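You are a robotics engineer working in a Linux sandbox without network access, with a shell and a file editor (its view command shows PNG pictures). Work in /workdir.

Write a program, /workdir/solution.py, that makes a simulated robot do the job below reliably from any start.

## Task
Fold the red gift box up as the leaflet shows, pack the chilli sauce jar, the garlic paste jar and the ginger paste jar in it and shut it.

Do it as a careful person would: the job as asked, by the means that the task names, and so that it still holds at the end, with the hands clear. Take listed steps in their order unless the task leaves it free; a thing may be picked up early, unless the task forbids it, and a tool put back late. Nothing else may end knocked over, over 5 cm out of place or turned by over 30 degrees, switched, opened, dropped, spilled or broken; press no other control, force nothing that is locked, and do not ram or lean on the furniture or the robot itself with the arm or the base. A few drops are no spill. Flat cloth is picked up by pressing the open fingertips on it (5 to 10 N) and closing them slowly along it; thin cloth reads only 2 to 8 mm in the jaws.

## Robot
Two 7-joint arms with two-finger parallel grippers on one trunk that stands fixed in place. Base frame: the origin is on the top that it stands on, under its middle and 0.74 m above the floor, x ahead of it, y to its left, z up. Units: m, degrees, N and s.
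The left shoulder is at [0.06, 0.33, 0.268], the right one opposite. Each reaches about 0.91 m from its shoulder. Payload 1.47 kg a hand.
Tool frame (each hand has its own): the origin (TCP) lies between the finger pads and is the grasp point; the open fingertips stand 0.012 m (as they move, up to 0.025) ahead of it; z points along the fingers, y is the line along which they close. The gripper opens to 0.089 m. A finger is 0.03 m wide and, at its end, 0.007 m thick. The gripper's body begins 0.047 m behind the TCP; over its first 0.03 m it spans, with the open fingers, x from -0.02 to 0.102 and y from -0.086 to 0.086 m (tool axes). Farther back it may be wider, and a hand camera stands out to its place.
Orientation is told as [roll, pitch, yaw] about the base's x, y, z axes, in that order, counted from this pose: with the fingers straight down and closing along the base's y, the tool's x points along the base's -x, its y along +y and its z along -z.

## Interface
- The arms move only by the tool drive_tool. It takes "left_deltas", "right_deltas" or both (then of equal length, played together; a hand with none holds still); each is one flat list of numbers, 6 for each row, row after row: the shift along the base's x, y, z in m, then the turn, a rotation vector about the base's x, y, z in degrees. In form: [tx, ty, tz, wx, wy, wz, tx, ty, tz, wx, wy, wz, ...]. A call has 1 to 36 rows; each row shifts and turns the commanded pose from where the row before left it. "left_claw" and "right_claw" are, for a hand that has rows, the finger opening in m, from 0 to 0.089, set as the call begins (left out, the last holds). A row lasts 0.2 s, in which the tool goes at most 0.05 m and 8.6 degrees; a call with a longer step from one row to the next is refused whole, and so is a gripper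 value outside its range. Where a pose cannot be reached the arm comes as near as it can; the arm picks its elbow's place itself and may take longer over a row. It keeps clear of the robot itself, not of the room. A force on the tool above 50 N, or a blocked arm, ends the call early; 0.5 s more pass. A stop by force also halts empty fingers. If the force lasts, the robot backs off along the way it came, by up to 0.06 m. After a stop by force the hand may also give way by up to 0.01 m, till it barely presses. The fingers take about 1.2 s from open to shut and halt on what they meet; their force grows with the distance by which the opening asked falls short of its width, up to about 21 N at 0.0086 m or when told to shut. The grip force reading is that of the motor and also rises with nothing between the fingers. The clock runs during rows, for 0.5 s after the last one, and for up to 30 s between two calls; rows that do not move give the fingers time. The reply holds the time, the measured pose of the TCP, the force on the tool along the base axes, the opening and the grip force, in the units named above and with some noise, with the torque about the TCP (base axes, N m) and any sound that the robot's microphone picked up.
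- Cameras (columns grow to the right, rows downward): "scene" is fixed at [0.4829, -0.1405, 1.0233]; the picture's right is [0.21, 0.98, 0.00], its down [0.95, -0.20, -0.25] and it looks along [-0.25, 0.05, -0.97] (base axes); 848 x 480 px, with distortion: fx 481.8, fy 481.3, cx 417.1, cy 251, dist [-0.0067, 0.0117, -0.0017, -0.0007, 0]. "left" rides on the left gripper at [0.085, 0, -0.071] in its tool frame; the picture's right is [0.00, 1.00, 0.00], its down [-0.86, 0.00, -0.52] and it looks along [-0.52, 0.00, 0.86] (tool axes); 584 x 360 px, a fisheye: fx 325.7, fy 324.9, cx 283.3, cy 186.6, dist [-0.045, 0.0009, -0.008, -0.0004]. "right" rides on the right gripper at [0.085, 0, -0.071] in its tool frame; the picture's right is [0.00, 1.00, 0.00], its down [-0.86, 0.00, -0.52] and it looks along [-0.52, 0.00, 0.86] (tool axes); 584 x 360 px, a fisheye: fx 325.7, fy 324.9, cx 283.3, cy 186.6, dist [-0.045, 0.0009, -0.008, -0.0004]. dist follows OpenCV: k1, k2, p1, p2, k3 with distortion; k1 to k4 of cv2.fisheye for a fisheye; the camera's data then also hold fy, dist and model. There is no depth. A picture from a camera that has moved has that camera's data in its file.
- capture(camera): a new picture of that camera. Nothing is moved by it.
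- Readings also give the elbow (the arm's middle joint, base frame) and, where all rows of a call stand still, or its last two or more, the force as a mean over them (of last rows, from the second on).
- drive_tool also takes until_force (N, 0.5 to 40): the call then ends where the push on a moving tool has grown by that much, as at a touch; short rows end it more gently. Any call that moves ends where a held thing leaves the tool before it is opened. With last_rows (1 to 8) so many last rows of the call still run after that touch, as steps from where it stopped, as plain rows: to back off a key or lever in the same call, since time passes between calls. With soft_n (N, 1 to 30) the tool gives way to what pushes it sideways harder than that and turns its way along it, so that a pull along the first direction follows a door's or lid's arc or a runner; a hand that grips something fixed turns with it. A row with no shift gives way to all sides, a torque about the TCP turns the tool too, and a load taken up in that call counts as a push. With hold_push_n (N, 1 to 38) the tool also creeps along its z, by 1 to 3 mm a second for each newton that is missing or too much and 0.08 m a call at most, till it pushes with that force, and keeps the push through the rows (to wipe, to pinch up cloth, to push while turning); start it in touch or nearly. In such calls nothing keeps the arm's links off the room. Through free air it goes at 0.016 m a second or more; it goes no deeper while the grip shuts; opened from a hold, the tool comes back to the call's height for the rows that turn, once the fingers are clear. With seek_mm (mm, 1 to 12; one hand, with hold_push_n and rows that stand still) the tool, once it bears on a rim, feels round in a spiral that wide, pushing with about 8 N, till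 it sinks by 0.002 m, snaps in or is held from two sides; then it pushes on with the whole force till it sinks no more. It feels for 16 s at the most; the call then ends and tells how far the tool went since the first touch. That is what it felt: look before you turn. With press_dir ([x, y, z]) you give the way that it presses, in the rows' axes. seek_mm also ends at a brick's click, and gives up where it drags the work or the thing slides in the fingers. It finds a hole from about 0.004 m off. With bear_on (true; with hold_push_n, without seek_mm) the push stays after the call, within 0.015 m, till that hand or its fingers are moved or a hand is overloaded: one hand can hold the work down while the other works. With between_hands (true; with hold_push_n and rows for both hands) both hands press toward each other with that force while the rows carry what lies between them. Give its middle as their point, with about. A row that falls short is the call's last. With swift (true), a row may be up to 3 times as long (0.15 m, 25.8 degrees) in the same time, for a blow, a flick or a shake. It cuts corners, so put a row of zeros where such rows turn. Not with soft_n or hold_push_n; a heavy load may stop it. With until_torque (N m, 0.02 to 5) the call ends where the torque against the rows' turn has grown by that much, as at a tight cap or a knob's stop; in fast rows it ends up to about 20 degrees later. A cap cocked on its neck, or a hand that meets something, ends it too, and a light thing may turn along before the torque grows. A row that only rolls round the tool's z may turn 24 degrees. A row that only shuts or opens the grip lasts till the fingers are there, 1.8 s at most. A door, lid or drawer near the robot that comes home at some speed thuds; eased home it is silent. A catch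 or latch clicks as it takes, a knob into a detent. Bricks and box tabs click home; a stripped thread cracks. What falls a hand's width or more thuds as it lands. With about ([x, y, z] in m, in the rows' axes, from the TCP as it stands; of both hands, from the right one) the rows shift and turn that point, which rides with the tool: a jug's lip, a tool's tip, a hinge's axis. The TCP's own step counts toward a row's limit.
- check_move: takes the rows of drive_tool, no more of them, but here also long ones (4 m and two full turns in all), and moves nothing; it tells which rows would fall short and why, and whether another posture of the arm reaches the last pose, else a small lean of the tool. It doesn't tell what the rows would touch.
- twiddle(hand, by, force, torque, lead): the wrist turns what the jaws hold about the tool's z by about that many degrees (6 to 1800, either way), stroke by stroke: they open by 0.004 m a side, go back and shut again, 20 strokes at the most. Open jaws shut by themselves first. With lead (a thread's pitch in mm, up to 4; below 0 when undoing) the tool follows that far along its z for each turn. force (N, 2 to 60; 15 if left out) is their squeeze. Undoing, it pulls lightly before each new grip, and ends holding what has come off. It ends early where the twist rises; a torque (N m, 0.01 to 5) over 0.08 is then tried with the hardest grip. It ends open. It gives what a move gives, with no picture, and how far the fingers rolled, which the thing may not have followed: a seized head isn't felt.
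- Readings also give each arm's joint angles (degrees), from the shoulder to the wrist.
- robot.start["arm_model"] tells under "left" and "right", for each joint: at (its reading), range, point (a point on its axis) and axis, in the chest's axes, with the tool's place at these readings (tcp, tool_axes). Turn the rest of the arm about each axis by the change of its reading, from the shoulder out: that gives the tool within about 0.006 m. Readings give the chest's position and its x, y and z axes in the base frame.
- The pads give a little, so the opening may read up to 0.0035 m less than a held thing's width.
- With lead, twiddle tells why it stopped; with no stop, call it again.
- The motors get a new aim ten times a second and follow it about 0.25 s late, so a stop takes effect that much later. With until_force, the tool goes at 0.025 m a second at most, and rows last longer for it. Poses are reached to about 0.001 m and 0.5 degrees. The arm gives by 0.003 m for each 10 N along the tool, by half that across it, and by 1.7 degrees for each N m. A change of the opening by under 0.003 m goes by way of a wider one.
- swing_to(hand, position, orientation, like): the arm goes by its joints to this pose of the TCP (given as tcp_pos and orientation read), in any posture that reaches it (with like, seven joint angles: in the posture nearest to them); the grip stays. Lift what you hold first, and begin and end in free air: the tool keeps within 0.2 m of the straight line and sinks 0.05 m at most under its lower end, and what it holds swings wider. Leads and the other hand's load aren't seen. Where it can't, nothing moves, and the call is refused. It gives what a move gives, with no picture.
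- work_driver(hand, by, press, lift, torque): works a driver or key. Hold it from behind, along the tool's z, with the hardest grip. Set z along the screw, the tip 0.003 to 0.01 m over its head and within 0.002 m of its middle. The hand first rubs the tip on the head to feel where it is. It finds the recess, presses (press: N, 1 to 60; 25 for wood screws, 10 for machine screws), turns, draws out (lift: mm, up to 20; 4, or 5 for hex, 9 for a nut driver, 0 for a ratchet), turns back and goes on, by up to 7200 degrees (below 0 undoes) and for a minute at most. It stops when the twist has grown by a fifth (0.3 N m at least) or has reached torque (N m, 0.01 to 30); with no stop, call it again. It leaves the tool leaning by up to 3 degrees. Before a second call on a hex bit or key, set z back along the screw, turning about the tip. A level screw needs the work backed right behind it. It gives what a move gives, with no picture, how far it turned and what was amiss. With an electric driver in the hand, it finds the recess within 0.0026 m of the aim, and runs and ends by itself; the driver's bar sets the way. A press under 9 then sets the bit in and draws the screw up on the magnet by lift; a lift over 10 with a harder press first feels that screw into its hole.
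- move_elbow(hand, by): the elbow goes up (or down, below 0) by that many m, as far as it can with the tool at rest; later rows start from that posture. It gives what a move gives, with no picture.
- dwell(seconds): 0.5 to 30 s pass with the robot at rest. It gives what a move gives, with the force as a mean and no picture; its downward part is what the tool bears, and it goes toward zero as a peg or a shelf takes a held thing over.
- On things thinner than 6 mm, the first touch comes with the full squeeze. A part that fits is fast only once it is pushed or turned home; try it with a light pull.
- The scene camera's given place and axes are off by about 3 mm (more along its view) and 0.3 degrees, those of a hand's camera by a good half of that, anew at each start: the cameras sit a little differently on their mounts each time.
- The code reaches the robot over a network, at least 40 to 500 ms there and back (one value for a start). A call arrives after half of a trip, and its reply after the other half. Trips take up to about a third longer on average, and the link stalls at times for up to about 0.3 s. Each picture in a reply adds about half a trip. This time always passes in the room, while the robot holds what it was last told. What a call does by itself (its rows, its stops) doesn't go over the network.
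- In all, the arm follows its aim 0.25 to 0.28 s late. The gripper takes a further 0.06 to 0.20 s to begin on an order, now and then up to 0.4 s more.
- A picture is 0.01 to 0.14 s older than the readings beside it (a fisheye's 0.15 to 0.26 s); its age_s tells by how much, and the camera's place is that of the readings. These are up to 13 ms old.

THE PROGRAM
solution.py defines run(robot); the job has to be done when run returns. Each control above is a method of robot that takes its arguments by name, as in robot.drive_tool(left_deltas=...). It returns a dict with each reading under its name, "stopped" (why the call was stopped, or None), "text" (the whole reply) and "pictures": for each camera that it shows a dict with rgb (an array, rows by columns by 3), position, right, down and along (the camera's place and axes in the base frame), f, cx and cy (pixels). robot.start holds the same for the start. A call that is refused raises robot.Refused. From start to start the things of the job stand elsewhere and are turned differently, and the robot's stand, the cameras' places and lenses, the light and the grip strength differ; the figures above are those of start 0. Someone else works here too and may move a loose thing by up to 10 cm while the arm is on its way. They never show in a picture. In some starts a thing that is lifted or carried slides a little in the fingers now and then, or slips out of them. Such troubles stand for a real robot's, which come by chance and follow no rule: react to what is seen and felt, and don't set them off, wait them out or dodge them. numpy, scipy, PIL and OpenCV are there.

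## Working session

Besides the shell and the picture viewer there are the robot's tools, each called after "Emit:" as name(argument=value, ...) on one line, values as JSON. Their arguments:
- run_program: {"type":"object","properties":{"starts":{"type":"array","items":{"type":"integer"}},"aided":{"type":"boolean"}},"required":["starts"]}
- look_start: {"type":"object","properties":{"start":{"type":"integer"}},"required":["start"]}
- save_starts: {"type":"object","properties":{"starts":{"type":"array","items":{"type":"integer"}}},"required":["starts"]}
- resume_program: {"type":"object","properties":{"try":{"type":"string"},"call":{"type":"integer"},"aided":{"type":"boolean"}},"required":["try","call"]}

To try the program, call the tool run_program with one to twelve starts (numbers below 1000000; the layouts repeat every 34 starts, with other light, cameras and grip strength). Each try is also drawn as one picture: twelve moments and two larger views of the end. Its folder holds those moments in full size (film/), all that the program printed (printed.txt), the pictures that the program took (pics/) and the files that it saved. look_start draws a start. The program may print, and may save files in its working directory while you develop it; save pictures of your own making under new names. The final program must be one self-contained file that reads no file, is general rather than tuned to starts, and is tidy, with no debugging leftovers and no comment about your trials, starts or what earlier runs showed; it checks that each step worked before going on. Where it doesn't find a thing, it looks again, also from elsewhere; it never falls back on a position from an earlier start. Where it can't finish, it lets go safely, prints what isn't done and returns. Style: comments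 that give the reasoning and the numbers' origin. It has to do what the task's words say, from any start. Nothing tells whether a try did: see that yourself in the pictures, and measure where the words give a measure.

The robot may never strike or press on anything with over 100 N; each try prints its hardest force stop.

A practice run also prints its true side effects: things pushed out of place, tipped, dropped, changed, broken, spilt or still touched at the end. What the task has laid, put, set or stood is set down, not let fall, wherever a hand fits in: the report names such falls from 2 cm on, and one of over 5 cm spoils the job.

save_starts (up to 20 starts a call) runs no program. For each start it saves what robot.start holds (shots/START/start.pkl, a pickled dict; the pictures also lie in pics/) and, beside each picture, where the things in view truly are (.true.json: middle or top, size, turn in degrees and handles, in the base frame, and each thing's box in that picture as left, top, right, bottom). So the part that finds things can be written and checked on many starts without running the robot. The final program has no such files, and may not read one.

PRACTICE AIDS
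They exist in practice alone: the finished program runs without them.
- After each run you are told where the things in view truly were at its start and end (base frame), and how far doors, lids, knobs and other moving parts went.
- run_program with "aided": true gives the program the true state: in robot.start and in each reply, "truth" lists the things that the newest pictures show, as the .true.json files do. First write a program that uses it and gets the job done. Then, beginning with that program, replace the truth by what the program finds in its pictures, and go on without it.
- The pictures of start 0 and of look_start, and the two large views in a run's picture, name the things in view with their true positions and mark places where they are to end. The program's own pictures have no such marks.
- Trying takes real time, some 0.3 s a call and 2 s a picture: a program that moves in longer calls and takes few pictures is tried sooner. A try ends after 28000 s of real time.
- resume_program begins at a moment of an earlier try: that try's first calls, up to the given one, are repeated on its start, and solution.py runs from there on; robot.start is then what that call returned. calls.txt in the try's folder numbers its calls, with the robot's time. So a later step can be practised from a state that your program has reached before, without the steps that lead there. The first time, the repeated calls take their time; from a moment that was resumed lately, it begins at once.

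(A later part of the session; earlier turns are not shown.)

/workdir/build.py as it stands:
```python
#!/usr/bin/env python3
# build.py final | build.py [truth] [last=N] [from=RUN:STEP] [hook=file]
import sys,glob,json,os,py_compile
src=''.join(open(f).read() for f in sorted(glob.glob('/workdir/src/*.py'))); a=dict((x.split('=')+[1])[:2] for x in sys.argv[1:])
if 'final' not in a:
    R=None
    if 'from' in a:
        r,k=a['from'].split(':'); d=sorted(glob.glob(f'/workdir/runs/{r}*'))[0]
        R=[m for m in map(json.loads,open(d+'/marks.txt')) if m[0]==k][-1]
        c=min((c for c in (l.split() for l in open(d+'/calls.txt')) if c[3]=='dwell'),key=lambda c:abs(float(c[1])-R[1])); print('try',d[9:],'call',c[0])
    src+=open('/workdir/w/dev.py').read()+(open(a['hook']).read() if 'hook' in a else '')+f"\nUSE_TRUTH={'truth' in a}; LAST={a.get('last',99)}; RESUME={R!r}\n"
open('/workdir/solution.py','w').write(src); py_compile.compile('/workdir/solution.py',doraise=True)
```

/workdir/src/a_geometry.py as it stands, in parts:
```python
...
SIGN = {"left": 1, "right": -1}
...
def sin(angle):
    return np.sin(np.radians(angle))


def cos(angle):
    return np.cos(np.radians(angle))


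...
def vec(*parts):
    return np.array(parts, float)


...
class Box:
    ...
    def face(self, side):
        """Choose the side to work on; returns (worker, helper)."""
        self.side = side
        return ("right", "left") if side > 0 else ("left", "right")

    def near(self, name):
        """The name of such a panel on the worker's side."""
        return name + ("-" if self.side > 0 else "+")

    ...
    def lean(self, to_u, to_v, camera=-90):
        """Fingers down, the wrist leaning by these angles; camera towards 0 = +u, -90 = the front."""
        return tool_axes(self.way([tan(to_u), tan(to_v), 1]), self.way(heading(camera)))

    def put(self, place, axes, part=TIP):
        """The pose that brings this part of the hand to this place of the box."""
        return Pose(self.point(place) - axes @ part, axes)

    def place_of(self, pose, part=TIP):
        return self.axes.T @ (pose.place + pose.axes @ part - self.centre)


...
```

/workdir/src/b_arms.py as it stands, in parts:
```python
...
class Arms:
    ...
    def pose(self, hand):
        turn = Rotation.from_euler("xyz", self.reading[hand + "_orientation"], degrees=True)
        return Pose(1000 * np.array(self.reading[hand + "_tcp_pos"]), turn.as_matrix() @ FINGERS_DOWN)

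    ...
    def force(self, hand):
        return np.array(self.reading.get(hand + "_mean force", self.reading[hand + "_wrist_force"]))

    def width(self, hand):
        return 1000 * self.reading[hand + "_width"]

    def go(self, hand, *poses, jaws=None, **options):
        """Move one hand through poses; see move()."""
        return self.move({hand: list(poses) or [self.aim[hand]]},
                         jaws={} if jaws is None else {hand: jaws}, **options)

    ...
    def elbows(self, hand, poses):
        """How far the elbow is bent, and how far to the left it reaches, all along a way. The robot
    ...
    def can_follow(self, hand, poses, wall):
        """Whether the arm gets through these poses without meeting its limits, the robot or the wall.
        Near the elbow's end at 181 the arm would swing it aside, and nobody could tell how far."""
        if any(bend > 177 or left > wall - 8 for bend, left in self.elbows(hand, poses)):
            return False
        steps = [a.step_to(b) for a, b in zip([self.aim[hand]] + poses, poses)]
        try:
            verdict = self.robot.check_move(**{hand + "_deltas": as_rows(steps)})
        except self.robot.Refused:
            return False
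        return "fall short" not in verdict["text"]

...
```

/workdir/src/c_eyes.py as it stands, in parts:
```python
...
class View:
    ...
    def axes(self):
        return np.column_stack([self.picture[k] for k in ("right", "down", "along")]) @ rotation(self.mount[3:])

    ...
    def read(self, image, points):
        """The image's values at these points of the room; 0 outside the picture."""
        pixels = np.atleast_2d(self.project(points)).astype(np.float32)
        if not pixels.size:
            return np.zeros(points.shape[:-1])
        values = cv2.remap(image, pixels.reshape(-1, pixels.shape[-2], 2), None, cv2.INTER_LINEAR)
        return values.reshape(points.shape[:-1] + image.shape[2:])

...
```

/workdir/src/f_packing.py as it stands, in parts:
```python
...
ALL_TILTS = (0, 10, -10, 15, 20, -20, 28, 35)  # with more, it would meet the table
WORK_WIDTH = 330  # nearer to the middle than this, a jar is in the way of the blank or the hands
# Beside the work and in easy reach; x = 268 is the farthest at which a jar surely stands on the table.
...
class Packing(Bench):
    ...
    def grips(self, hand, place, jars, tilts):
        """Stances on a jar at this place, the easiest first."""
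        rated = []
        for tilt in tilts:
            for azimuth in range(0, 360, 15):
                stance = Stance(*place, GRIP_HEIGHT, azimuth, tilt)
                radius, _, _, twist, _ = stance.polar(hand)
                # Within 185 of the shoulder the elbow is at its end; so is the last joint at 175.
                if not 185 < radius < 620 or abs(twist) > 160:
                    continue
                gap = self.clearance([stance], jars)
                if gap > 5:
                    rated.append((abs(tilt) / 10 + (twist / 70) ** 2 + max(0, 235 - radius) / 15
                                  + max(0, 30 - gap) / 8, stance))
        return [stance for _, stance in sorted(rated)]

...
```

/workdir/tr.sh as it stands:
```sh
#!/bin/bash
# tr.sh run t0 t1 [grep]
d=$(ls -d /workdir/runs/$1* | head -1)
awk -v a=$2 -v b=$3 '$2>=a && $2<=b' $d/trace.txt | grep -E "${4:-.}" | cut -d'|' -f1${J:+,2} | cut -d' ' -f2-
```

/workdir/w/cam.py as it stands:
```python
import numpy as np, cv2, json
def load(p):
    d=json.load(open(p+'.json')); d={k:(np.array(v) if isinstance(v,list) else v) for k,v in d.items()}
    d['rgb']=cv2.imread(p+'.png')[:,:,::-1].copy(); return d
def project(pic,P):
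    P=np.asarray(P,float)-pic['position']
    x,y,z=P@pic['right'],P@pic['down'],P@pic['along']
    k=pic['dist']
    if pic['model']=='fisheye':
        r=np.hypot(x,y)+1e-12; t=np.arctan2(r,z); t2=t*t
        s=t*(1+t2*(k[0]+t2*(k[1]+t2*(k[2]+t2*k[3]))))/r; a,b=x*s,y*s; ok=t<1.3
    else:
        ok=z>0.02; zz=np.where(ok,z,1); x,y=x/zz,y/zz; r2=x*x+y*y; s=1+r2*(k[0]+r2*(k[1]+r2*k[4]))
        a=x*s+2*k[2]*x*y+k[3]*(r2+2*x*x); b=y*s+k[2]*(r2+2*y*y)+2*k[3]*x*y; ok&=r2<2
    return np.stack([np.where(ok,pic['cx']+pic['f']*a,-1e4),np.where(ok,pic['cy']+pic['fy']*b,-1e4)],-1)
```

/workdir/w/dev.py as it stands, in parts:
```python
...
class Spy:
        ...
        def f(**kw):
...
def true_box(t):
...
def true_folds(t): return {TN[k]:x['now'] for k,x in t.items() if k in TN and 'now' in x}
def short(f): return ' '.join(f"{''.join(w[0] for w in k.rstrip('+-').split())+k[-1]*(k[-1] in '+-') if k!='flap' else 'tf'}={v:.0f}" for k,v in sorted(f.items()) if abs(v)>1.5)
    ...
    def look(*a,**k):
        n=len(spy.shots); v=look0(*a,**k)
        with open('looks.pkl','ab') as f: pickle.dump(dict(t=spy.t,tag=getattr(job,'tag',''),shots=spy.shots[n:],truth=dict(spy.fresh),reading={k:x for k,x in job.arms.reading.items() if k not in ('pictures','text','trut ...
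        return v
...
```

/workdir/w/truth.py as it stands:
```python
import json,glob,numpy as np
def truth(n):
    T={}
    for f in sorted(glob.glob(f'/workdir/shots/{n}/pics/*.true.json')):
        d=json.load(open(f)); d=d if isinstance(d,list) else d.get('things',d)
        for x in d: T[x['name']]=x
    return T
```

```bash
cd /workdir && python3 - <<'E'
import re
p='src/b_arms.py'; s=open(p).read()
s=s.replace('''        Near the elbow's end at 181 the arm would swing it aside, and nobody could tell how far."""
        if any(bend > 177 or left > wall - 8 for bend, left in self.elbows(hand, poses)):
            return False''','''        At the elbow's end, 181, the arm swings it far aside, and on the left that is the wall."""
        if hand == "left" and any(bend > 180 or left > wall - 8 for bend, left in self.elbows(hand, poses)):
            return False''')
open(p,'w').write(s)
p='src/f_packing.py'; s=open(p).read()
s=s.replace('''                # Within 185 of the shoulder the elbow is at its end; so is the last joint at 175.
                if not 185 < radius < 620 or abs(twist) > 160:''','''                if not NEAREST_WRIST[hand] < radius < 620 or abs(twist) > 160:  # the last joint ends at 175''')
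s=s.replace('''WORK_WIDTH = 330''','''# From the shoulder. The elbow is at its end at 206; any nearer takes room beside the arm.
NEAREST_WRIST = {"left": 215, "right": 185}
WORK_WIDTH = 330''')
open(p,'w').write(s)
E
(python3 w/plan_test.py $(seq 0 16) > /tmp/a.txt & python3 w/plan_test.py $(seq 17 33) > /tmp/b.txt; wait; cat /tmp/a.txt /tmp/b.txt)
```

```text
0 581 l(310,214 az330 t0)>(268,485) l(97,223 az285 t28)>(268,345) Prt0 Plt10 Plt0 0.4s
1 530 l(184,200 az315 t15)>(268,345) Prt0 Plt10 Prt10 0.2s
2 533 l(176,149 az300 t10)>(268,345) l(64,182 az300 t28)>(255,415) Plt10 Plt10 Prt0 0.3s
3 578 l(277,185 az330 t0)>(268,485) l(101,232 az300 t35)>(268,345) Plt10 Plt10 Prt10 0.3s
4 530 l(348,202 az330 t10)>(268,345) l(220,286 az15 t20)>(255,415) r(108,-225 az60 t28)>(268,-345) Plt10 Prt10 Plt10 1.0s
5 603.0 l(350,283 az345 t0)>(268,485) r(252,-320 az0 t10)>(268,-345) Plt0 Plt0 Prt10 0.3s
6 530 l(285,204 az330 t10)>(268,345) l(127,213 az300 t28)>(255,415) Prt0 Plt10 Plt10 0.9s
7 773 r(85,-189 az75 t20)>(268,-345) Plt0 Prt10 Plt10 0.2s
8 607.0 l(357,287 az345 t0)>(268,485) r(132,-200 az60 t20)>(268,-345) Plt0 Prt10 Plt10 0.3s
9 561.0 l(342,253 az345 t0)>(268,485) r(274,-328 az0 t10)>(268,-345) Plt0 Plt10 Prt10 0.4s
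10 530 l(340,157 az330 t10)>(268,345) l(158,197 az300 t15)>(255,415) Plt10 Plt10 Prt10 0.9s
11 530 l(329,294 az345 t10)>(268,345) l(181,286 az0 t28)>(255,415) Plt10 Plt10 Prt0 1.0s
12 631 l(296,213 az330 t0)>(268,485) Prt0 Plt0 Plt10 0.3s
13 530 l(287,149 az315 t10)>(268,345) l(62,118 az345 t15)>(255,415) Plt10 Plt10 Prt0 1.0s
14 773 l(9,-91 az285 t20)>(195,440) l(-13,450 az105 t28)>(268,485) Plt0 Plt0 Plt10 0.4s
15 758.0 r(104,-154 az75 t15)>(268,-345) Plt0 Prt10 Plt0 0.2s
16 530 l(352,127 az330 t10)>(268,345) r(349,-325 az0 t0)>(255,-415) l(287,235 az330 t10)>(255,415) Plt10 Plt10 Prt10 1.3s
17 530 l(360,249 az345 t10)>(268,345) l(130,166 az300 t15)>(255,415) Plt10 Plt10 Prt10 0.9s
18 761.0 l(293,371 az15 t0)>(268,485) r(239,-172 az45 t0)>(268,-345) Plt0 Prt10 Plt10 0.3s
19 728 l(187,428 az45 t20)>(268,345) r(64,-205 az75 t28)>(268,-345) r(-5,228 az240 t20)>(255,-415) Plt10 Prt10 Prt10 0.5s
20 530 l(228,235 az330 t10)>(268,345) l(36,223 az285 t35)>(255,415) Plt10 Plt10 Prt10 0.2s
21 752.0 l(264,411 az15 t10)>(268,485) r(199,-318 az0 t20)>(268,-345) Plt0 Prt10 Plt0 0.3s
22 530 r(251,-313 az0 t10)>(268,-345) l(225,300 az345 t15)>(268,345) r(29,215 az240 t15)>(255,-415) Plt10 Prt10 Prt10 0.4s
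23 530 l(261,125 az315 t10)>(268,345) l(196,246 az300 t20)>(255,415) Plt10 Plt10 Prt10 0.9s
24 530 l(200,135 az300 t10)>(268,345) l(72,169 az315 t20)>(255,415) Prt0 Plt10 Plt10 0.9s
25 560.0 r(51,-228 az75 t28)>(268,-345) l(19,179 az315 t28)>(255,415) Plt10 Prt10 Plt10 0.2s
26 688.0 r(209,-179 az45 t10)>(268,-345) l(136,468 az60 t20)>(195,440) Plt0 Prt10 Plt10 0.3s
27 631 l(258,222 az330 t0)>(268,485) l(220,320 az0 t20)>(268,345) Plt0 Plt10 Prt10 0.3s
28 530 l(252,204 az330 t10)>(268,345) l(77,220 az285 t35)>(255,415) Plt10 Plt10 Prt10 0.7s
29 530 l(234,186 az315 t10)>(268,345) l(179,261 az300 t28)>(255,415) Prt0 Plt10 Plt10 0.6s
30 530 l(291,145 az315 t10)>(268,345) l(95,178 az300 t20)>(255,415) Prt0 Plt10 Plt10 1.0s
31 634.0 l(356,301 az0 t0)>(268,485) Prt0 Plt0 Plt0 0.3s
32 530 l(295,238 az345 t10)>(268,345) l(195,277 az0 t20)>(255,415) Plt10 Plt10 Prt10 0.7s
33 530 l(340,270 az345 t10)>(268,345) l(113,177 az285 t20)>(255,415) Prt0 Plt10 Plt10 0.9s
```

```bash
cd /workdir; ls runs | tail -14; for r in 056_start14 056_start7 056_start19; do echo == $r; grep -E "roll_in" runs/$r/trace.txt | cut -d'|' -f1 | cut -d' ' -f2,4- | sed 's/ ey.*//' | head -52; grep -E "click|7 roll|8 roll" runs/$r/printed.txt | cut -c1-220; done
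```

```text
052_start12
052_start23
053_start0
053_start12
053_start14
053_start23
054_start12
055_start12
056_start14
056_start19
056_start2
056_start27
056_start3
056_start7
== 056_start14
499 L*254,106,125 F0,1,-0 w49.5 R 291,-99,46 F-1,-1,1 w2.9
501 L*254,68,105 F-1,1,4 w50.1 R 291,-99,46 F-0,-1,2 w2.9
503 L*251,57,98 F1,1,2 w50.6 R 291,-99,46 F-0,-1,1 w2.9
504 L*253,58,84 F-0,-0,2 w46.8 R 291,-99,46 F-1,1,0 w2.9
506 L*252,58,76 F1,1,3 w45.9 R 291,-99,46 F-0,-1,0 w3.3
507 L*253,61,67 F-0,-1,0 w54.1 R 291,-99,46 F0,-0,-1 w2.6
509 L*253,62,65 F1,-1,2 w40.2 R 291,-99,46 F-0,0,0 w2.6
510 L*254,66,52 F0,-1,3 w32.1 R 291,-99,46 F-0,-0,-0 w2.6
513 L*255,72,55 F-0,2,-2 w19.3 R 291,-100,46 F0,-2,2 w3.2
516 L*256,76,60 F1,2,-4 w10.3 R 291,-99,47 F-1,-2,4 w3.2
518 L*256,76,41 F1,-1,2 w11.9 R 291,-99,46 F0,1,-0 w2.8
519 L*256,76,40 F-3,0,11 w11.9 R 291,-99,46 F-0,1,-1 w2.8
521 L*257,76,39 F-3,2,16 w11.9 R 291,-99,46 F1,1,-1 w2.8
522 L*257,76,38 F-4,4,21 w12.0 R 291,-99,46 F1,1,-0 w2.8
523 L*257,75,37 F-5,4,23 w12.0 R 291,-99,46 F1,1,-0 w2.8
525 L*258,76,37 F-4,5,24 w9.4 R 292,-100,46 F2,-0,0 w2.8
527 L*256,77,39 F0,-2,1 w9.4 R 291,-99,46 F-1,2,1 w3.2
528 L*255,76,41 F0,-1,-0 w11.6 R 291,-99,46 F-0,1,0 w2.7
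530 L*256,76,39 F-3,0,9 w11.9 R 291,-99,46 F0,0,0 w2.7
531 L*257,76,38 F-5,3,15 w11.9 R 291,-99,46 F1,-0,-0 w2.7
532 L*257,76,37 F-5,3,18 w11.6 R 291,-100,46 F1,-0,-1 w2.7
533 L*257,75,37 F-6,5,23 w12.1 R 291,-100,46 F1,-1,-0 w2.7
534 L*258,75,36 F-9,8,29 w12.1 R 291,-100,46 F2,-1,-0 w2.7
537 L*258,75,36 F-7,7,28 w9.3 R 292,-100,46 F2,-3,1 w2.7
539 L*257,77,39 F1,-1,2 w9.3 R 291,-99,46 F-1,1,1 w3.2
540 L*256,76,41 F-0,-0,-0 w11.4 R 291,-99,46 F0,1,0 w2.7
542 L*256,76,39 F-2,1,8 w11.9 R 291,-99,46 F0,1,0 w2.7
543 L*256,76,38 F-4,2,13 w11.9 R 291,-99,46 F0,0,-0 w2.7
544 L*257,76,38 F-4,4,18 w11.4 R 291,-99,46 F1,0,0 w2.7
545 L*257,75,37 F-6,6,23 w11.8 R 291,-100,46 F1,-1,-0 w2.7
546 L*257,75,37 F-8,7,27 w11.8 R 291,-100,46 F2,-1,0 w2.7
547 L*257,75,36 F-8,8,30 w11.8 R 291,-100,46 F1,-2,-0 w2.7
548 L*258,75,36 F-10,8,35 w11.8 R 291,-100,46 F2,-2,-0 w2.7
551 L*258,76,36 F-7,9,33 w9.3 R 292,-100,47 F3,-3,1 w2.7
553 L*257,76,39 F1,0,2 w9.3 R 291,-99,47 F-0,-1,2 w3.1
590 L*255,107,126 F-0,0,0 w49.6 R 290,-98,48 F0,-0,4 w2.8
592 L*255,69,105 F1,0,-0 w49.6 R 290,-99,48 F-0,-0,3 w2.8
594 L*253,58,98 F-0,-0,0 w49.6 R 290,-99,48 F-0,0,3 w2.8
596 L*253,57,81 F-4,-2,10 w49.6 R 291,-99,48 F1,-1,3 w3.4
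597 L*254,59,68 F-2,-3,10 w44.5 R 291,-99,48 F1,-1,3 w3.4
599 L*256,64,58 F-4,1,18 w39.9 R 291,-99,48 F1,-0,3 w3.4
606 L*258,70,58 F-1,-1,7 w30.1 R 290,-99,48 F1,0,3 w3.4
614 L*257,75,61 F-0,-0,0 w30.5 R 290,-99,48 F1,0,3 w3.4
620 L*258,77,65 F0,-0,0 w30.5 R 290,-98,48 F-0,0,4 w2.9
622 L*258,75,59 F-1,0,2 w30.5 R 290,-99,48 F1,1,-0 w2.9
623 L*258,74,59 F-1,-0,2 w30.5 R 290,-99,48 F1,0,-0 w2.9
624 L*258,73,59 F-0,1,3 w30.5 R 290,-99,48 F1,0,1 w2.9
625 L*258,72,59 F-1,0,3 w30.5 R 290,-99,48 F0,-1,0 w2.9
626 L*258,72,59 F-1,0,3 w30.5 R 290,-99,48 F-1,0,1 w2.9
628 L*258,68,59 F-18,1,49 w30.5 R 290,-99,48 F-2,-2,4 w2.9
667 L*254,107,124 F-0,0,-0 w49.2 R 289,-99,47 F0,0,3 w2.9
670 L*254,69,104 F1,1,0 w49.2 R 289,-99,47 F0,1,2 w2.9
== 056_start7
536 L*250,108,125 F-0,1,-0 w49.1 R 290,-98,48 F-0,-1,3 w2.8
538 L*251,69,105 F-1,2,2 w49.5 R 290,-98,48 F0,-2,3 w2.8
540 L*249,58,97 F0,1,2 w50.4 R 290,-98,48 F-0,-2,4 w2.8
543 L*248,59,76 F0,0,2 w54.5 R 290,-98,48 F-0,-1,3 w3.2
545 L*250,62,62 F0,-0,2 w41.3 R 290,-98,48 F-0,0,3 w3.2
547 L*250,65,55 F-0,2,-1 w31.9 R 290,-99,48 F0,-1,2 w3.2
548 L*252,65,53 F-0,-0,2 w32.3 R 290,-98,48 F1,-1,-0 w2.9
551 L*254,71,56 F-1,2,-1 w18.0 R 290,-99,48 F1,-2,1 w2.9
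555 L*253,75,62 F2,2,-3 w10.4 R 290,-98,49 F-2,-1,3 w3.3
557 L*253,75,43 F-0,-2,5 w13.0 R 290,-98,48 F0,1,-0 w3.3
559 L*254,75,39 F-2,-2,7 w13.0 R 290,-98,48 F1,1,-0 w3.3
560 L*254,75,39 F-2,-0,14 w13.0 R 290,-98,48 F1,2,-0 w3.3
562 L*254,75,38 F-3,-1,17 w13.0 R 290,-98,48 F1,2,-1 w3.3
563 L*255,75,37 F-6,1,23 w13.0 R 290,-98,48 F1,2,-0 w3.3
566 L*256,76,37 F-6,3,23 w9.7 R 291,-98,48 F2,1,-0 w2.7
568 L*254,76,39 F0,-3,-1 w9.7 R 290,-97,48 F-0,2,0 w3.0
569 L*255,76,42 F0,-1,-1 w12.0 R 290,-98,48 F0,1,0 w2.9
571 L*255,76,39 F-1,-1,7 w12.0 R 290,-98,48 F0,1,-0 w3.3
572 L*255,76,38 F-1,1,9 w11.4 R 290,-98,48 F0,1,-0 w3.3
574 L*255,75,38 F-4,3,14 w11.4 R 290,-98,48 F1,1,-1 w3.3
575 L*256,75,37 F-4,2,19 w11.4 R 290,-98,48 F1,0,-0 w3.3
577 L*256,75,37 F-6,3,23 w11.4 R 290,-98,48 F1,0,-0 w3.3
578 L*257,74,36 F-6,6,28 w12.0 R 290,-98,48 F1,-0,-0 w3.3
580 L*257,74,36 F-7,5,31 w12.0 R 290,-98,48 F1,-1,-0 w3.3
582 L*257,74,36 F-4,7,29 w9.2 R 291,-99,48 F2,-2,-0 w2.5
585 L*255,75,39 F2,-1,2 w9.2 R 290,-98,48 F-2,1,0 w3.2
586 L*254,76,41 F-0,-0,0 w11.4 R 290,-98,48 F0,0,0 w2.8
588 L*254,76,38 F-1,-0,5 w11.4 R 290,-98,48 F-0,-0,-0 w2.8
590 L*254,76,37 F-3,1,10 w11.4 R 290,-98,48 F-0,-0,-0 w2.8
591 L*255,75,37 F-5,1,13 w11.4 R 290,-98,48 F0,0,-0 w2.8
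594 L*255,76,36 F-4,3,14 w9.7 R 290,-98,48 F1,-0,0 w2.8
596 L*254,77,39 F0,-3,-2 w9.7 R 290,-97,48 F-1,2,1 w2.8
640 L 242,115,49 F-1,0,7 w9.4 R*253,-108,124 F1,-1,-0 w49.4
643 L 242,115,49 F-2,0,7 w9.4 R*254,-72,103 F0,-1,2 w50.2
645 L 242,115,49 F-1,1,6 w9.4 R*253,-60,98 F-0,-1,2 w49.9
647 L 242,115,49 F-1,0,6 w9.4 R*253,-61,76 F1,0,3 w46.2
649 L 242,115,49 F-0,-0,7 w9.4 R*253,-64,64 F-1,2,2 w40.6
651 L 242,115,49 F-0,-0,6 w9.4 R*254,-67,52 F0,1,2 w32.6
654 L 242,114,49 F1,-3,3 w9.4 R*255,-73,55 F-1,3,-1 w21.0
657 L 242,114,49 F1,-4,3 w9.4 R*256,-77,59 F-1,4,-2 w9.7
660 L 242,115,49 F1,-2,3 w9.4 R*257,-77,40 F-1,4,3 w12.5
661 L 242,115,49 F1,-2,3 w9.4 R*258,-77,38 F-3,3,9 w12.0
663 L 242,115,49 F1,-2,3 w9.4 R*258,-77,38 F-3,1,14 w11.5
664 L 242,115,49 F0,-2,3 w9.4 R*258,-77,38 F-4,-1,17 w11.5
666 L 242,115,49 F1,-2,3 w9.4 R*258,-76,37 F-6,-1,22 w11.5
668 L 242,115,49 F1,-2,3 w9.4 R*259,-76,36 F-7,-1,22 w9.5
670 L 241,114,50 F1,-3,5 w9.4 R*258,-77,37 F0,4,-0 w9.5
672 L 241,114,49 F-0,-3,4 w9.4 R*257,-78,40 F-0,2,-1 w12.1
674 L 241,115,49 F-0,-3,4 w9.4 R*258,-78,38 F-1,-0,7 w11.5
676 L 241,115,49 F0,-3,4 w9.4 R*258,-77,38 F-1,2,5 w9.7
678 L 241,114,49 F-1,-3,4 w9.4 R*257,-77,39 F1,5,-1 w9.7
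  ** heard: click, click 590.9
[610s] 7 roll a side wall in: box 248,-20,78 err 0.0 -0.3 -0.04 be+=90 be-=89 f=88 fe+=90 fe-=89 i+=98 o+=90 r+=81 ey0.36
  ** heard: click, click 673.5
[693s] 8 roll a side wall in: box 254,3,90 err 0.3 -0.4 -0.24 f=88 fe-=90 i+=100 i-=99 o+=90 o-=90 r+=79 r-=80 ey0.32
== 056_start19
603 L*253,105,122 F0,1,-0 w49.2 R 289,-98,48 F-0,-1,3 w2.9
606 L*252,66,104 F0,1,2 w50.1 R 289,-98,48 F0,-0,2 w2.9
608 L*249,54,96 F0,1,2 w50.1 R 288,-98,48 F-1,-1,3 w3.0
610 L*251,56,82 F0,-0,2 w45.7 R 288,-98,48 F-1,-1,2 w2.8
612 L*251,56,76 F0,1,3 w45.7 R 289,-98,48 F0,-1,0 w2.8
614 L*250,59,64 F0,0,3 w40.8 R 288,-98,48 F-0,-1,1 w3.2
616 L*252,63,52 F-0,0,2 w33.3 R 289,-98,48 F-1,-1,0 w3.2
617 L*251,62,52 F1,1,0 w33.3 R 288,-98,48 F-0,-1,0 w3.2
620 L*252,69,54 F1,3,-2 w17.8 R 288,-98,48 F-1,-3,1 w3.2
624 L*253,73,61 F2,3,-4 w9.7 R 289,-98,49 F-3,-3,3 w3.2
626 L*253,73,42 F1,3,4 w11.6 R 289,-98,48 F0,-2,0 w2.8
628 L*254,73,39 F-0,2,10 w11.8 R 289,-98,48 F0,-2,-0 w2.8
630 L*254,73,38 F0,5,16 w11.8 R 289,-98,48 F0,-2,-0 w2.8
631 L*254,73,38 F-2,5,19 w11.5 R 289,-98,48 F1,-2,0 w2.8
633 L*255,72,38 F-2,8,24 w11.7 R 289,-98,48 F1,-3,-0 w2.8
636 L*255,73,37 F-0,9,25 w9.6 R 289,-98,48 F1,-3,0 w3.4
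638 L*253,73,39 F2,1,0 w9.6 R 288,-98,48 F-1,-1,1 w3.4
640 L*253,73,41 F0,2,-0 w11.6 R 289,-98,48 F0,-1,0 w2.8
642 L*253,73,39 F-1,4,9 w12.9 R 289,-98,48 F0,-2,0 w2.8
643 L*253,72,38 F-1,4,15 w12.9 R 289,-98,48 F-0,-2,-1 w2.8
645 L*254,72,38 F-3,7,21 w12.5 R 289,-98,48 F-0,-2,-0 w2.8
646 L*254,72,38 F-3,6,20 w11.9 R 289,-98,48 F0,-2,-0 w2.8
648 L*254,72,38 F-4,8,27 w12.2 R 289,-98,48 F1,-2,0 w2.8
650 L*254,72,37 F-4,8,30 w12.2 R 289,-98,48 F1,-3,-0 w2.8
652 L*254,72,37 F-4,10,31 w10.4 R 289,-99,48 F1,-3,0 w3.1
655 L*254,73,39 F1,1,4 w9.6 R 289,-98,48 F1,-3,2 w3.1
656 L*254,74,40 F-0,0,0 w11.7 R 289,-98,48 F-0,1,-0 w2.5
658 L*254,73,38 F-1,2,11 w11.7 R 289,-98,48 F-0,-0,-0 w2.5
660 L*254,72,37 F-1,4,15 w11.9 R 289,-98,48 F1,-1,-0 w2.5
663 L*254,74,37 F1,6,14 w9.6 R 289,-98,48 F1,-2,0 w2.5
664 L*254,74,38 F1,2,2 w9.6 R 289,-98,48 F0,-2,0 w3.0
713 L 239,115,47 F-0,1,4 w9.7 R*253,-107,125 F-0,-1,-0 w50.2
716 L 239,115,47 F-2,2,5 w9.7 R*252,-70,104 F-0,-1,2 w51.0
718 L 239,115,47 F-0,0,4 w9.7 R*250,-57,97 F0,-1,2 w50.2
720 L 239,115,47 F-1,-0,4 w9.7 R*251,-59,76 F-0,2,1 w47.4
722 L 239,115,47 F-0,-0,4 w9.7 R*252,-62,63 F1,0,2 w40.6
724 L 239,115,47 F-0,0,4 w9.7 R*253,-66,51 F-0,1,1 w32.4
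728 L 239,115,47 F0,-0,4 w9.7 R*254,-72,54 F0,2,-1 w20.0
731 L 239,115,47 F-1,1,3 w9.7 R*255,-76,60 F1,-0,-3 w10.2
734 L 239,114,47 F-0,-1,4 w9.7 R*255,-77,40 F0,0,-0 w11.2
735 L 239,114,47 F-0,-1,4 w9.7 R*256,-76,38 F-3,-2,10 w11.2
737 L 239,114,47 F-0,-1,3 w9.7 R*256,-76,38 F-2,-2,13 w11.2
738 L 240,114,47 F-0,-1,4 w9.7 R*257,-76,38 F-4,-4,16 w11.2
740 L 240,115,47 F-0,-1,3 w9.7 R*257,-75,37 F-7,-6,25 w11.5
743 L 240,115,47 F1,1,4 w9.7 R*258,-76,37 F-4,-7,23 w9.1
745 L 239,115,48 F1,2,7 w9.7 R*256,-76,38 F1,1,1 w9.1
747 L 239,114,47 F-1,-1,5 w9.7 R*255,-77,39 F-0,1,0 w11.1
749 L 239,114,47 F-1,-1,5 w9.7 R*255,-76,38 F-2,-1,8 w11.1
751 L 239,114,47 F-0,-1,5 w9.7 R*255,-77,37 F-1,-3,9 w9.2
753 L 239,115,47 F-0,0,6 w9.7 R*254,-77,37 F1,-0,0 w9.6
  ** heard: click, click 659.8
[679s] 7 roll a side wall in: box 246,-22,78 err 0.3 -1.1 -0.17 be+=90 be-=90 f=88 fe+=90 fe-=90 i+=99 o+=90 r+=80 ey0.63
  ** heard: click, click 748.6
[769s] 8 roll a side wall in: box 256,0,90 err 0.5 -1.1 0.11 be+=90 f=88 fe-=90 i+=101 i-=98 o+=90 o-=90 r+=78 r-=81 | est fe-=94 ey0.57
```

```bash
cd /workdir && awk '$2>=508 && $2<=520' runs/056_start14/calls.txt | cut -c1-150; awk '$2>=553 && $2<=558' runs/056_start7/calls.txt | cut -c1-150; awk '$2>=622 && $2<=627' runs/056_start19/calls.txt | cut -c1-150; grep -n "def look" -A22 src/c_eyes.py | head -60; ls w/*.py | tr '\n' ' '
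```

```text
292 508.6 s drive_tool
293 510.1 s drive_tool
294 513.1 s drive_tool
295 515.9 s drive_tool
296 518.0 s drive_tool
297 519.4 s drive_tool
271 554.6 s drive_tool
272 557.0 s drive_tool
284 623.8 s drive_tool
285 626.4 s drive_tool
186:    def look(self, cameras=("left", "right", "scene")):
187-        return [View(camera, self.robot.capture(camera=camera)["pictures"][camera], self.mounts[camera],
188-                     finger_corners(self.arms.pose(camera), self.arms.width(camera)) if camera in SIGN else ())
189-                for camera in cameras]
190-
191-    # --- the box ---------------------------------------------------------------------------------
192-
193-    def fit(self, box, views, reaches, ignored=(), mounts=False):
194-        """Shift, turn and fold the model till its edges lie on those in the pictures (Gauss-Newton).
195-        Returns the number of edge points in view and the share of them that was found."""
196-        loose = [name for name in PANELS if name.rstrip("+-") in FOLD_RANGE and abs(box.folds[name]) > 3
197-                 and not ("ear" in name and box.folds["outer" + name[-1]] > 45)]
198-        cameras = list(MOUNT_ERROR) if mounts else []
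199-        spread = vec(40, 40, 15, *[6] * len(loose), *[e for camera in cameras for e in MOUNT_ERROR[camera]])
200-        gone = np.zeros(len(spread))
201-        unseen = BLANK.carries[[BLANK.names.index(name) for name in ignored]].any(axis=0)
202-        for reach in reaches:
203-            card = Card(box.centre, box.yaw, box.folds)
204-            matrix, pull, found = np.diag(spread ** -2), -gone / spread ** 2, []
205-            for view in views:
206-                panels, points, steps = card.edges(view)
207-                panels, points, steps = (a[~unseen[panels]] for a in (panels, points, steps))
208-                if not len(panels):
w/cam.py w/chain.py w/cover.py w/crop.py w/data.py w/dev.py w/e1.py w/e10.py w/e11.py w/e12.py w/e13.py w/e14.py w/e15.py w/e16.py w/e17.py w/e18.py w/e2.py w/e3.py w/e4.py w/e5.py w/e6.py w/e7.py w/e8.py w/e9.py w/fa.py w/film.py w/geo.py w/ikfit.py w/jarview.py w/jdata.py w/jn.py w/jt.py w/jt2.py w/jt3.py w/jt4.py w/kin.py w/lib.py w/pack.py w/parts.py w/plan_test.py w/plan_view.py w/pt2.py w/rect.py w/rect2.py w/rect3.py w/rect4.py w/sheet.py w/steps.py w/t1.py w/truth.py w/vs.py w/vt.py w/wall.py 
```

```bash
cd /workdir && cat > w/h_latch.py <<'E'

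def HOOK(job,spy):
    import os
    arms,box=job.arms,job.box; arms.aim={h:arms.pose(h) for h in SIGN}
    side=-1 if arms.width('right')<6 else 1
    hand,helper=box.face(side); e=box.near('')
    def see(tag):
        job.eyes.look(['scene']); t=spy.truth; f=true_folds(t)
        o,r,i=f['outer'+e],f['ridge'+e],f['inner'+e]
        u=98.3+65.1*cos(o)+6.6*cos(o+r)+67.5*cos(o+r+i); z=1.5+65.1*sin(o)+6.6*sin(o+r)+67.5*sin(o+r+i)
        p=box.place_of(arms.pose(hand),edge)
        print(f"{tag}: hand u{p[0]:.1f} z{p[2]:.1f} w{arms.width(hand):.1f} g{arms.reading[hand+'_grip_force']:.0f} F{np.round(box.axes.T@arms.force(hand)).astype(int)} o{o:.1f} r{r:.1f} i{i:.1f} tab u{u:.1f} z{z:.1f} fresh{int('ridge'+e in true_folds(spy.fresh))} bz{t['red gift box']['centre'][2]*1000:.1f} clicks{arms.clicks}")
    edge=vec(14.5,0,24)
    job.eyes.look(); box.centre,box.yaw=true_box(spy.truth); print(box.centre,box.yaw,short(true_folds(spy.truth)))
    def astride(u,z): return box.put((u,10,z),box.lean(0,-25),edge)
    see('start')
    arms.go(hand,astride(-95,12),jaws=11.5,step=4,hold=2); see('down')
    arms.go(hand,jaws=7,hold=4); see('light')
    for z in (9,7,5,3,1,-1,-3,-5):
        arms.go(hand,astride(-95,z),step=3,hold=2); see(f'z{z}')
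        if arms.clicks>=2 or arms.force(hand)[2]>28: break
    if arms.clicks<2:
        arms.go(hand,astride(-95,box.place_of(arms.pose(hand),edge)[2]+0.5),step=2,hold=2); see('unload')
        arms.go(hand,jaws=0,hold=6); see('clamp')
        arms.go(hand,jaws=11.5,hold=4); see('loose')
        for z in (7,5,3,1,-1,-3,-5):
            arms.go(hand,astride(-95,z),step=3,hold=2); see(f'z{z}')
            if arms.clicks>=2 or arms.force(hand)[2]>28: break
    raise SystemExit
E
sed -i 's/    if .HOOK. in globals(): HOOK(job,spy)/    if "HOOK" in globals():\n        try: HOOK(job,spy)\n        except SystemExit: return/' w/dev.py; ./build.py from=056_start14:7 hook=w/h_latch.py
```

```text
try runs/056_start14 call 271
```

Emit:
resume_program(try="runs/056_start14", call=295, aided=true)

```text
start 14: the program ran to its end; ended at 543 s after 38 calls; force stops 0; side effects: gift front is still touched; gift right side is still touched; gift right roll is still touched; picture: runs/057_start14/film.png
truly, at the start (base frame, m): red gift box middle [0.233, 0.119, 0.002], turned 97.0 degrees; chilli sauce jar middle [0.304, 0.372, 0.02], turned -8.0 degrees; red gift box inside top [0.229, 0.118, 0.003], turned 97.0 degrees; garlic paste jar middle [-0.013, 0.45, 0.02], turned 78.0 degrees; ginger paste jar middle [0.009, -0.091, 0.02], turned -55.0 degrees; red gift box left front ear middle [0.334, 0.011, 0.002], turned to -0.0 degrees (shut 90.0, open 0.0); red gift box front wall middle [0.321, 0.13, 0.002], turned to 0.0 degrees (shut 90.0, open 0.0); red gift box left outer wall middle [0.249, -0.011, 0.002], turned to -0.0 degrees (shut 90.0, open 0.0); red gift box left wall top middle [0.253, -0.047, 0.002], turned to 0.0 degrees (shut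 90.0, open 0.0); red gift box left inner wall middle [0.258, -0.082, 0.002], turned to 0.0 degrees (shut 90.0, open 0.0); red gift box right front ear middle [0.305, 0.249, 0.002], turned to -0.0 degrees (shut 90.0, open 0.0); red gift box left back ear middle [0.161, -0.011, 0.002], turned to 0.0 degrees (shut 90.0, open 0.0); red gift box right outer wall middle [0.217, 0.249, 0.002], turned to -0.0 degrees (shut 90.0, open 0.0); red gift box back wall middle [0.144, 0.108, 0.002], turned to -0.0 degrees (shut 90.0, open 0.0); red gift box right inner wall middle [0.208, 0.319, 0.002], turned to 0.0 degrees (shut 90.0, open 0.0); red gift box right wall top middle [0.212, 0.284, 0.002], turned to 0.0 degrees (shut 90.0, open 0.0)
truly, at the end (base frame, m): red gift box middle [0.25, -0.019, 0.002], turned 78.0 degrees; chilli sauce jar middle [0.304, 0.372, 0.02], turned -8.0 degrees; red gift box inside top [0.246, -0.019, 0.003], turned 78.0 degrees; garlic paste jar middle [0.269, 0.487, 0.02], turned 47.0 degrees; ginger paste jar middle [0.254, 0.415, 0.02], turned -10.0 degrees; red gift box right inner wall middle [0.269, 0.069, 0.037], turned to 109.5 degrees (shut 90.0, open 0.0); red gift box right outer wall middle [0.271, 0.076, 0.034], turned to 90.4 degrees (shut 90.0, open 0.0); red gift box right wall top middle [0.27, 0.073, 0.068], turned to 69.2 degrees (shut 90.0, open 0.0); red gift box left front ear middle [0.261, -0.119, 0.033], turned to 89.2 degrees (shut 90.0, open 0.0); red gift box right front ear middle [0.302, 0.066, 0.033], turned to 90.0 degrees (shut 90.0, open 0.0); red gift box front wall middle [0.306, -0.032, 0.034], turned to 88.2 degrees (shut 90.0, open 0.0); red gift box left outer wall middle [0.221, -0.147, 0.002], turned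 to 0.6 degrees (shut 90.0, open 0.0); red gift box left back ear middle [0.194, -0.106, 0.036], turned to 87.4 degrees (shut 90.0, open 0.0); red gift box right lid wing middle [0.203, 0.105, 0.121], turned to 0.3 degrees (shut 90.0, open 0.0); red gift box back wall middle [0.19, -0.006, 0.034], turned to 82.4 degrees (shut 90.0, open 0.0); red gift box left wall top middle [0.214, -0.182, 0.002], turned to 0.3 degrees (shut 90.0, open 0.0)
truly, parts that move: red gift box left front ear turns from 90 (shut) to 0 (open) degrees: -0 at the start, -25.1 to 170.8 on the way, 89.2 at the end; red gift box front wall turns from 90 (shut) to 0 (open) degrees: 0 at the start, -5.6 to 145.8 on the way, 88.2 at the end; red gift box left outer wall turns from 90 (shut) to 0 (open) degrees: -0 at the start, -0 to 3.8 on the way, 0.6 at the end; red gift box left wall top turns from 90 (shut) to 0 (open) degrees: 0 at the start, 0 to 0.3 on the way, 0.3 at the end; red gift box left inner wall turns from 90 (shut) to 0 (open) degrees: 0 at the start, 0 to 0.3 on the way, 0.3 at the end; red gift box right front ear turns from 90 (shut) to 0 (open) degrees: -0 at the start, -25.1 to 170.2 on the way, 90 at the end; red gift box left back ear turns from 90 (shut) to 0 (open) degrees: 0 at the start, -23.9 to 167.9 on the way, 87.4 at the end; red gift box right outer wall turns from 90 (shut) to 0 (open) degrees: -0 at the start, -0.2 to 90.4 on the way, 90.4 at the end
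[248.  -18.4   0. ] 78.20297595431354 b=81 be+=90 be-=87 f=91 fe+=90 fe-=89 i+=121 o+=90 r+=57
start: hand u-94.2 z32.1 w10.4 g7 F[-3 -1 -4] o90.4 r57.5 i120.7 tab u90.6 z2.6 fresh1 bz7.0 clicks0
down: hand u-94.1 z13.4 w11.5 g1 F[ 1 -1  1] o90.4 r57.2 i120.0 tab u89.4 z2.7 fresh1 bz2.0 clicks0
light: hand u-94.5 z13.2 w9.1 g5 F[-1  0  0] o90.4 r59.9 i119.7 tab u92.1 z2.4 fresh1 bz2.0 clicks0
z9: hand u-94.4 z12.9 w9.1 g6 F[-3  3  8] o90.4 r60.6 i119.0 tab u92.1 z2.3 fresh1 bz2.0 clicks0
z7: hand u-94.2 z12.1 w9.1 g5 F[-4  4 13] o90.4 r60.9 i118.8 tab u92.2 z2.3 fresh1 bz2.0 clicks0
z5: hand u-94.1 z11.5 w9.1 g6 F[-5  6 17] o90.3 r62.5 i117.3 tab u92.2 z2.1 fresh1 bz2.0 clicks0
z3: hand u-94.2 z11.0 w9.1 g6 F[-4  7 20] o90.2 r65.2 i114.6 tab u92.1 z1.8 fresh1 bz2.0 clicks0
z1: hand u-94.1 z10.4 w9.1 g6 F[-5  8 23] o90.1 r67.8 i112.1 tab u92.1 z1.6 fresh1 bz2.0 clicks0
z-1: hand u-93.7 z9.4 w9.1 g7 F[-7  8 29] o90.2 r71.9 i108.2 tab u92.1 z1.1 fresh1 bz2.0 clicks0
unload: hand u-94.4 z11.2 w9.1 g6 F[ 0 -1  1] o90.0 r72.3 i107.8 tab u92.1 z1.1 fresh1 bz3.0 clicks0
clamp: hand u-94.5 z11.4 w9.1 g28 F[ 0 -1  1] o89.9 r72.0 i108.1 tab u92.1 z1.2 fresh1 bz3.0 clicks0
loose: hand u-94.7 z11.9 w11.5 g0 F[0 0 1] o89.9 r69.7 i109.3 tab u90.9 z1.4 fresh1 bz2.0 clicks0
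z7: hand u-94.1 z10.9 w11.5 g0 F[-1  2  8] o89.9 r69.3 i109.5 tab u90.7 z1.5 fresh1 bz2.0 clicks0
z5: hand u-93.8 z10.4 w11.5 g1 F[-2  4 12] o90.1 r69.2 i109.6 tab u90.7 z1.4 fresh1 bz2.0 clicks0
z3: hand u-93.6 z10.1 w11.5 g1 F[-4  5 17] o90.3 r69.0 i109.7 tab u90.6 z1.4 fresh1 bz2.0 clicks0
z1: hand u-93.5 z9.7 w11.5 g1 F[-3  6 21] o90.3 r69.0 i109.7 tab u90.6 z1.4 fresh1 bz2.0 clicks0
z-1: hand u-93.1 z9.3 w12.1 g2 F[-5  9 26] o90.4 r69.1 i109.6 tab u90.6 z1.4 fresh1 bz2.0 clicks0
z-3: hand u-92.9 z8.9 w12.1 g2 F[-6  9 30] o90.4 r69.2 i109.5 tab u90.6 z1.4 fresh1 bz2.0 clicks0
```

```bash
cd /workdir && python3 - <<'E'
s=open('w/h_latch.py').read()
a=s.index("    arms.go(hand,jaws=7,hold=4)")
s=s[:a]+'''    arms.go(hand,jaws=7.7,hold=4); see('light')
    for z in (7,3,1,-1,-3,-5):
        arms.go(hand,astride(-95,z),step=3,hold=2); see(f'z{z}')
        if arms.clicks>=2 or arms.force(hand)[2]>28: break
    arms.go(hand,jaws=11.5,hold=4); see('loose')
    arms.go(hand,astride(-95,box.place_of(arms.pose(hand),edge)[2]+0.5),step=2,hold=2); see('unload')
    raise SystemExit
'''
open('w/h_latch.py','w').write(s)
E
./build.py from=056_start14:7 hook=w/h_latch.py
```

```text
try runs/056_start14 call 271
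```

Emit:
resume_program(try="runs/056_start14", call=295, aided=true)

```text
start 14: the program crashed; ended at 530 s after 19 calls; force stops 0; side effects: gift front is still touched; gift right roll is still touched; picture: runs/058_start14/film.png
truly, at the start (base frame, m): red gift box middle [0.233, 0.119, 0.002], turned 97.0 degrees; chilli sauce jar middle [0.304, 0.372, 0.02], turned -8.0 degrees; red gift box inside top [0.229, 0.118, 0.003], turned 97.0 degrees; garlic paste jar middle [-0.013, 0.45, 0.02], turned 78.0 degrees; ginger paste jar middle [0.009, -0.091, 0.02], turned -55.0 degrees; red gift box left front ear middle [0.334, 0.011, 0.002], turned to -0.0 degrees (shut 90.0, open 0.0); red gift box front wall middle [0.321, 0.13, 0.002], turned to 0.0 degrees (shut 90.0, open 0.0); red gift box left outer wall middle [0.249, -0.011, 0.002], turned to -0.0 degrees (shut 90.0, open 0.0); red gift box left wall top middle [0.253, -0.047, 0.002], turned to 0.0 degrees (shut 90.0, open 0.0); red gift box left inner wall middle [0.258, -0.082, 0.002], turned to 0.0 degrees (shut 90.0, open 0.0); red gift box right front ear middle [0.305, 0.249, 0.002], turned to -0.0 degrees (shut 90.0, open 0.0); red gift box left back ear middle [0.161, -0.011, 0.002], turned to 0.0 degrees (shut 90.0, open 0.0); red gift box right outer wall middle [0.217, 0.249, 0.002], turned to -0.0 degrees (shut 90.0, open 0.0); red gift box back wall middle [0.144, 0.108, 0.002], turned to -0.0 degrees (shut 90.0, open 0.0); red gift box right inner wall middle [0.208, 0.319, 0.002], turned to 0.0 degrees (shut 90.0, open 0.0); red gift box right wall top middle [0.212, 0.284, 0.002], turned to 0.0 degrees (shut 90.0, open 0.0)
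truly, at the end (base frame, m): red gift box middle [0.249, -0.019, 0.002], turned 78.0 degrees; chilli sauce jar middle [0.304, 0.372, 0.02], turned -8.0 degrees; red gift box inside top [0.245, -0.018, 0.003], turned 78.0 degrees; garlic paste jar middle [0.269, 0.487, 0.02], turned 47.0 degrees; ginger paste jar middle [0.254, 0.415, 0.02], turned -10.0 degrees; red gift box right inner wall middle [0.268, 0.07, 0.036], turned to 101.7 degrees (shut 90.0, open 0.0); red gift box right outer wall middle [0.27, 0.077, 0.034], turned to 89.9 degrees (shut 90.0, open 0.0); red gift box right wall top middle [0.269, 0.074, 0.067], turned to 77.6 degrees (shut 90.0, open 0.0); red gift box left front ear middle [0.261, -0.119, 0.034], turned to 89.2 degrees (shut 90.0, open 0.0); red gift box right front ear middle [0.301, 0.067, 0.034], turned to 89.5 degrees (shut 90.0, open 0.0); red gift box front wall middle [0.305, -0.031, 0.034], turned to 88.0 degrees (shut 90.0, open 0.0); red gift box left outer wall middle [0.221, -0.147, 0.002], turned to 0.6 degrees (shut 90.0, open 0.0); red gift box left back ear middle [0.194, -0.105, 0.035], turned to 87.4 degrees (shut 90.0, open 0.0); red gift box right lid wing middle [0.204, 0.104, 0.121], turned to 0.3 degrees (shut 90.0, open 0.0); red gift box back wall middle [0.19, -0.006, 0.034], turned to 83.1 degrees (shut 90.0, open 0.0); red gift box left wall top middle [0.214, -0.182, 0.002], turned to 0.3 degrees (shut 90.0, open 0.0)
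truly, parts that move: red gift box left front ear turns from 90 (shut) to 0 (open) degrees: -0 at the start, -0 to 89.2 on the way, 89.2 at the end; red gift box front wall turns from 90 (shut) to 0 (open) degrees: 0 at the start, 0 to 90.9 on the way, 88 at the end; red gift box left outer wall turns from 90 (shut) to 0 (open) degrees: -0 at the start, -0 to 0.7 on the way, 0.6 at the end; red gift box left wall top turns from 90 (shut) to 0 (open) degrees: 0 at the start, 0 to 0.3 on the way, 0.3 at the end; red gift box left inner wall turns from 90 (shut) to 0 (open) degrees: 0 at the start, 0 to 0 on the way, 0 at the end; red gift box right front ear turns from 90 (shut) to 0 (open) degrees: -0 at the start, -0 to 90 on the way, 89.5 at the end; red gift box left back ear turns from 90 (shut) to 0 (open) degrees: 0 at the start, 0 to 87.4 on the way, 87.4 at the end; red gift box right outer wall turns from 90 (shut) to 0 (open) degrees: -0 at the start, -0 to 90.4 on the way, 89.9 at the end
[248.  -18.4   0. ] 78.20297595431354 b=81 be+=87 be-=87 f=91 fe+=90 fe-=89 i+=121 o+=90 r+=57
start: hand u-94.2 z32.1 w10.4 g7 F[-3 -1 -4] o90.4 r57.4 i120.7 tab u90.5 z2.6 fresh1 bz7.0 clicks0
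down: hand u-94.1 z13.4 w11.5 g1 F[ 1 -1  1] o90.4 r57.2 i120.0 tab u89.4 z2.7 fresh1 bz2.0 clicks0
light: hand u-94.6 z13.1 w9.8 g3 F[0 0 0] o90.4 r59.8 i119.6 tab u91.9 z2.4 fresh1 bz2.0 clicks0
z7: hand u-94.3 z11.8 w9.8 g4 F[-2  3 11] o90.4 r60.5 i119.0 tab u92.0 z2.3 fresh1 bz2.0 clicks0
z3: hand u-94.3 z10.5 w8.9 g4 F[-5  5 19] o90.2 r64.8 i115.1 tab u92.2 z1.9 fresh1 bz2.0 clicks0
z1: hand u-94.1 z9.9 w8.9 g4 F[-6  6 23] o90.2 r67.6 i112.2 tab u92.0 z1.6 fresh1 bz2.0 clicks0
z-1: hand u-93.9 z9.3 w9.7 g4 F[-6  8 27] o90.2 r71.4 i108.2 tab u91.6 z1.2 fresh1 bz2.0 clicks0
z-3: hand u-93.6 z8.5 w9.7 g5 F[-6  9 30] o90.2 r78.2 i101.5 tab u91.5 z0.4 fresh1 bz2.0 clicks0
  ** heard: click, click 529.9
Traceback (most recent call last):
  File "solution.py", line 1889, in run
    try: HOOK(job,spy)
         ~~~~^^^^^^^^^
  File "solution.py", line 1919, in HOOK
    arms.go(hand,jaws=11.5,hold=4); see('loose')
    ~~~~~~~^^^^^^^^^^^^^^^^^^^^^^^
  File "solution.py", line 282, in go
    return self.move({hand: list(poses) or [self.aim[hand]]},
           ~~~~~~~~~^^^^^^^^^^^^^^^^^^^^^^^^^^^^^^^^^^^^^^^^^
  File "solution.py", line 325, in move
    raise Trouble(f"the {hand} hand fell {miss:.0f} mm short")
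<run_path>.Trouble: the left hand fell 12 mm short
```

```bash
cd /workdir && ./tr.sh 058 520 540; tail -5 runs/058_start14/calls.txt
```

```text
520 HOOK<<module> L*254,77,41 F0,-0,0 w9.8 R 291,-100,46 F-0,0,-0 w3.0 ey258,-303  
522 HOOK<<module> L*255,76,40 F-3,3,11 w9.8 R 291,-100,46 F0,-1,0 w3.0 ey258,-303  
523 HOOK<<module> L*256,76,38 F-4,6,19 w8.9 R 291,-100,46 F1,-1,-0 w3.0 ey255,-303  
525 HOOK<<module> L*256,76,38 F-5,7,23 w8.9 R 291,-100,46 F0,-2,-0 w3.0 ey255,-303  
526 HOOK<<module> L*256,76,37 F-7,8,27 w9.7 R 291,-100,46 F2,-2,-0 w3.0 ey255,-303  
527 HOOK<<module> L*256,76,36 F-7,7,30 w9.7 R 291,-100,46 F2,-2,0 w3.3 ey258,-303  
530 HOOK<<module> L*256,76,37 F0,0,1 w11.5 R 291,-100,46 F-0,-1,0 w2.7 ey258,-303  
310 526.0 s drive_tool
311 526.1 s capture
312 527.3 s drive_tool
313 527.4 s capture
314 529.9 s drive_tool
```

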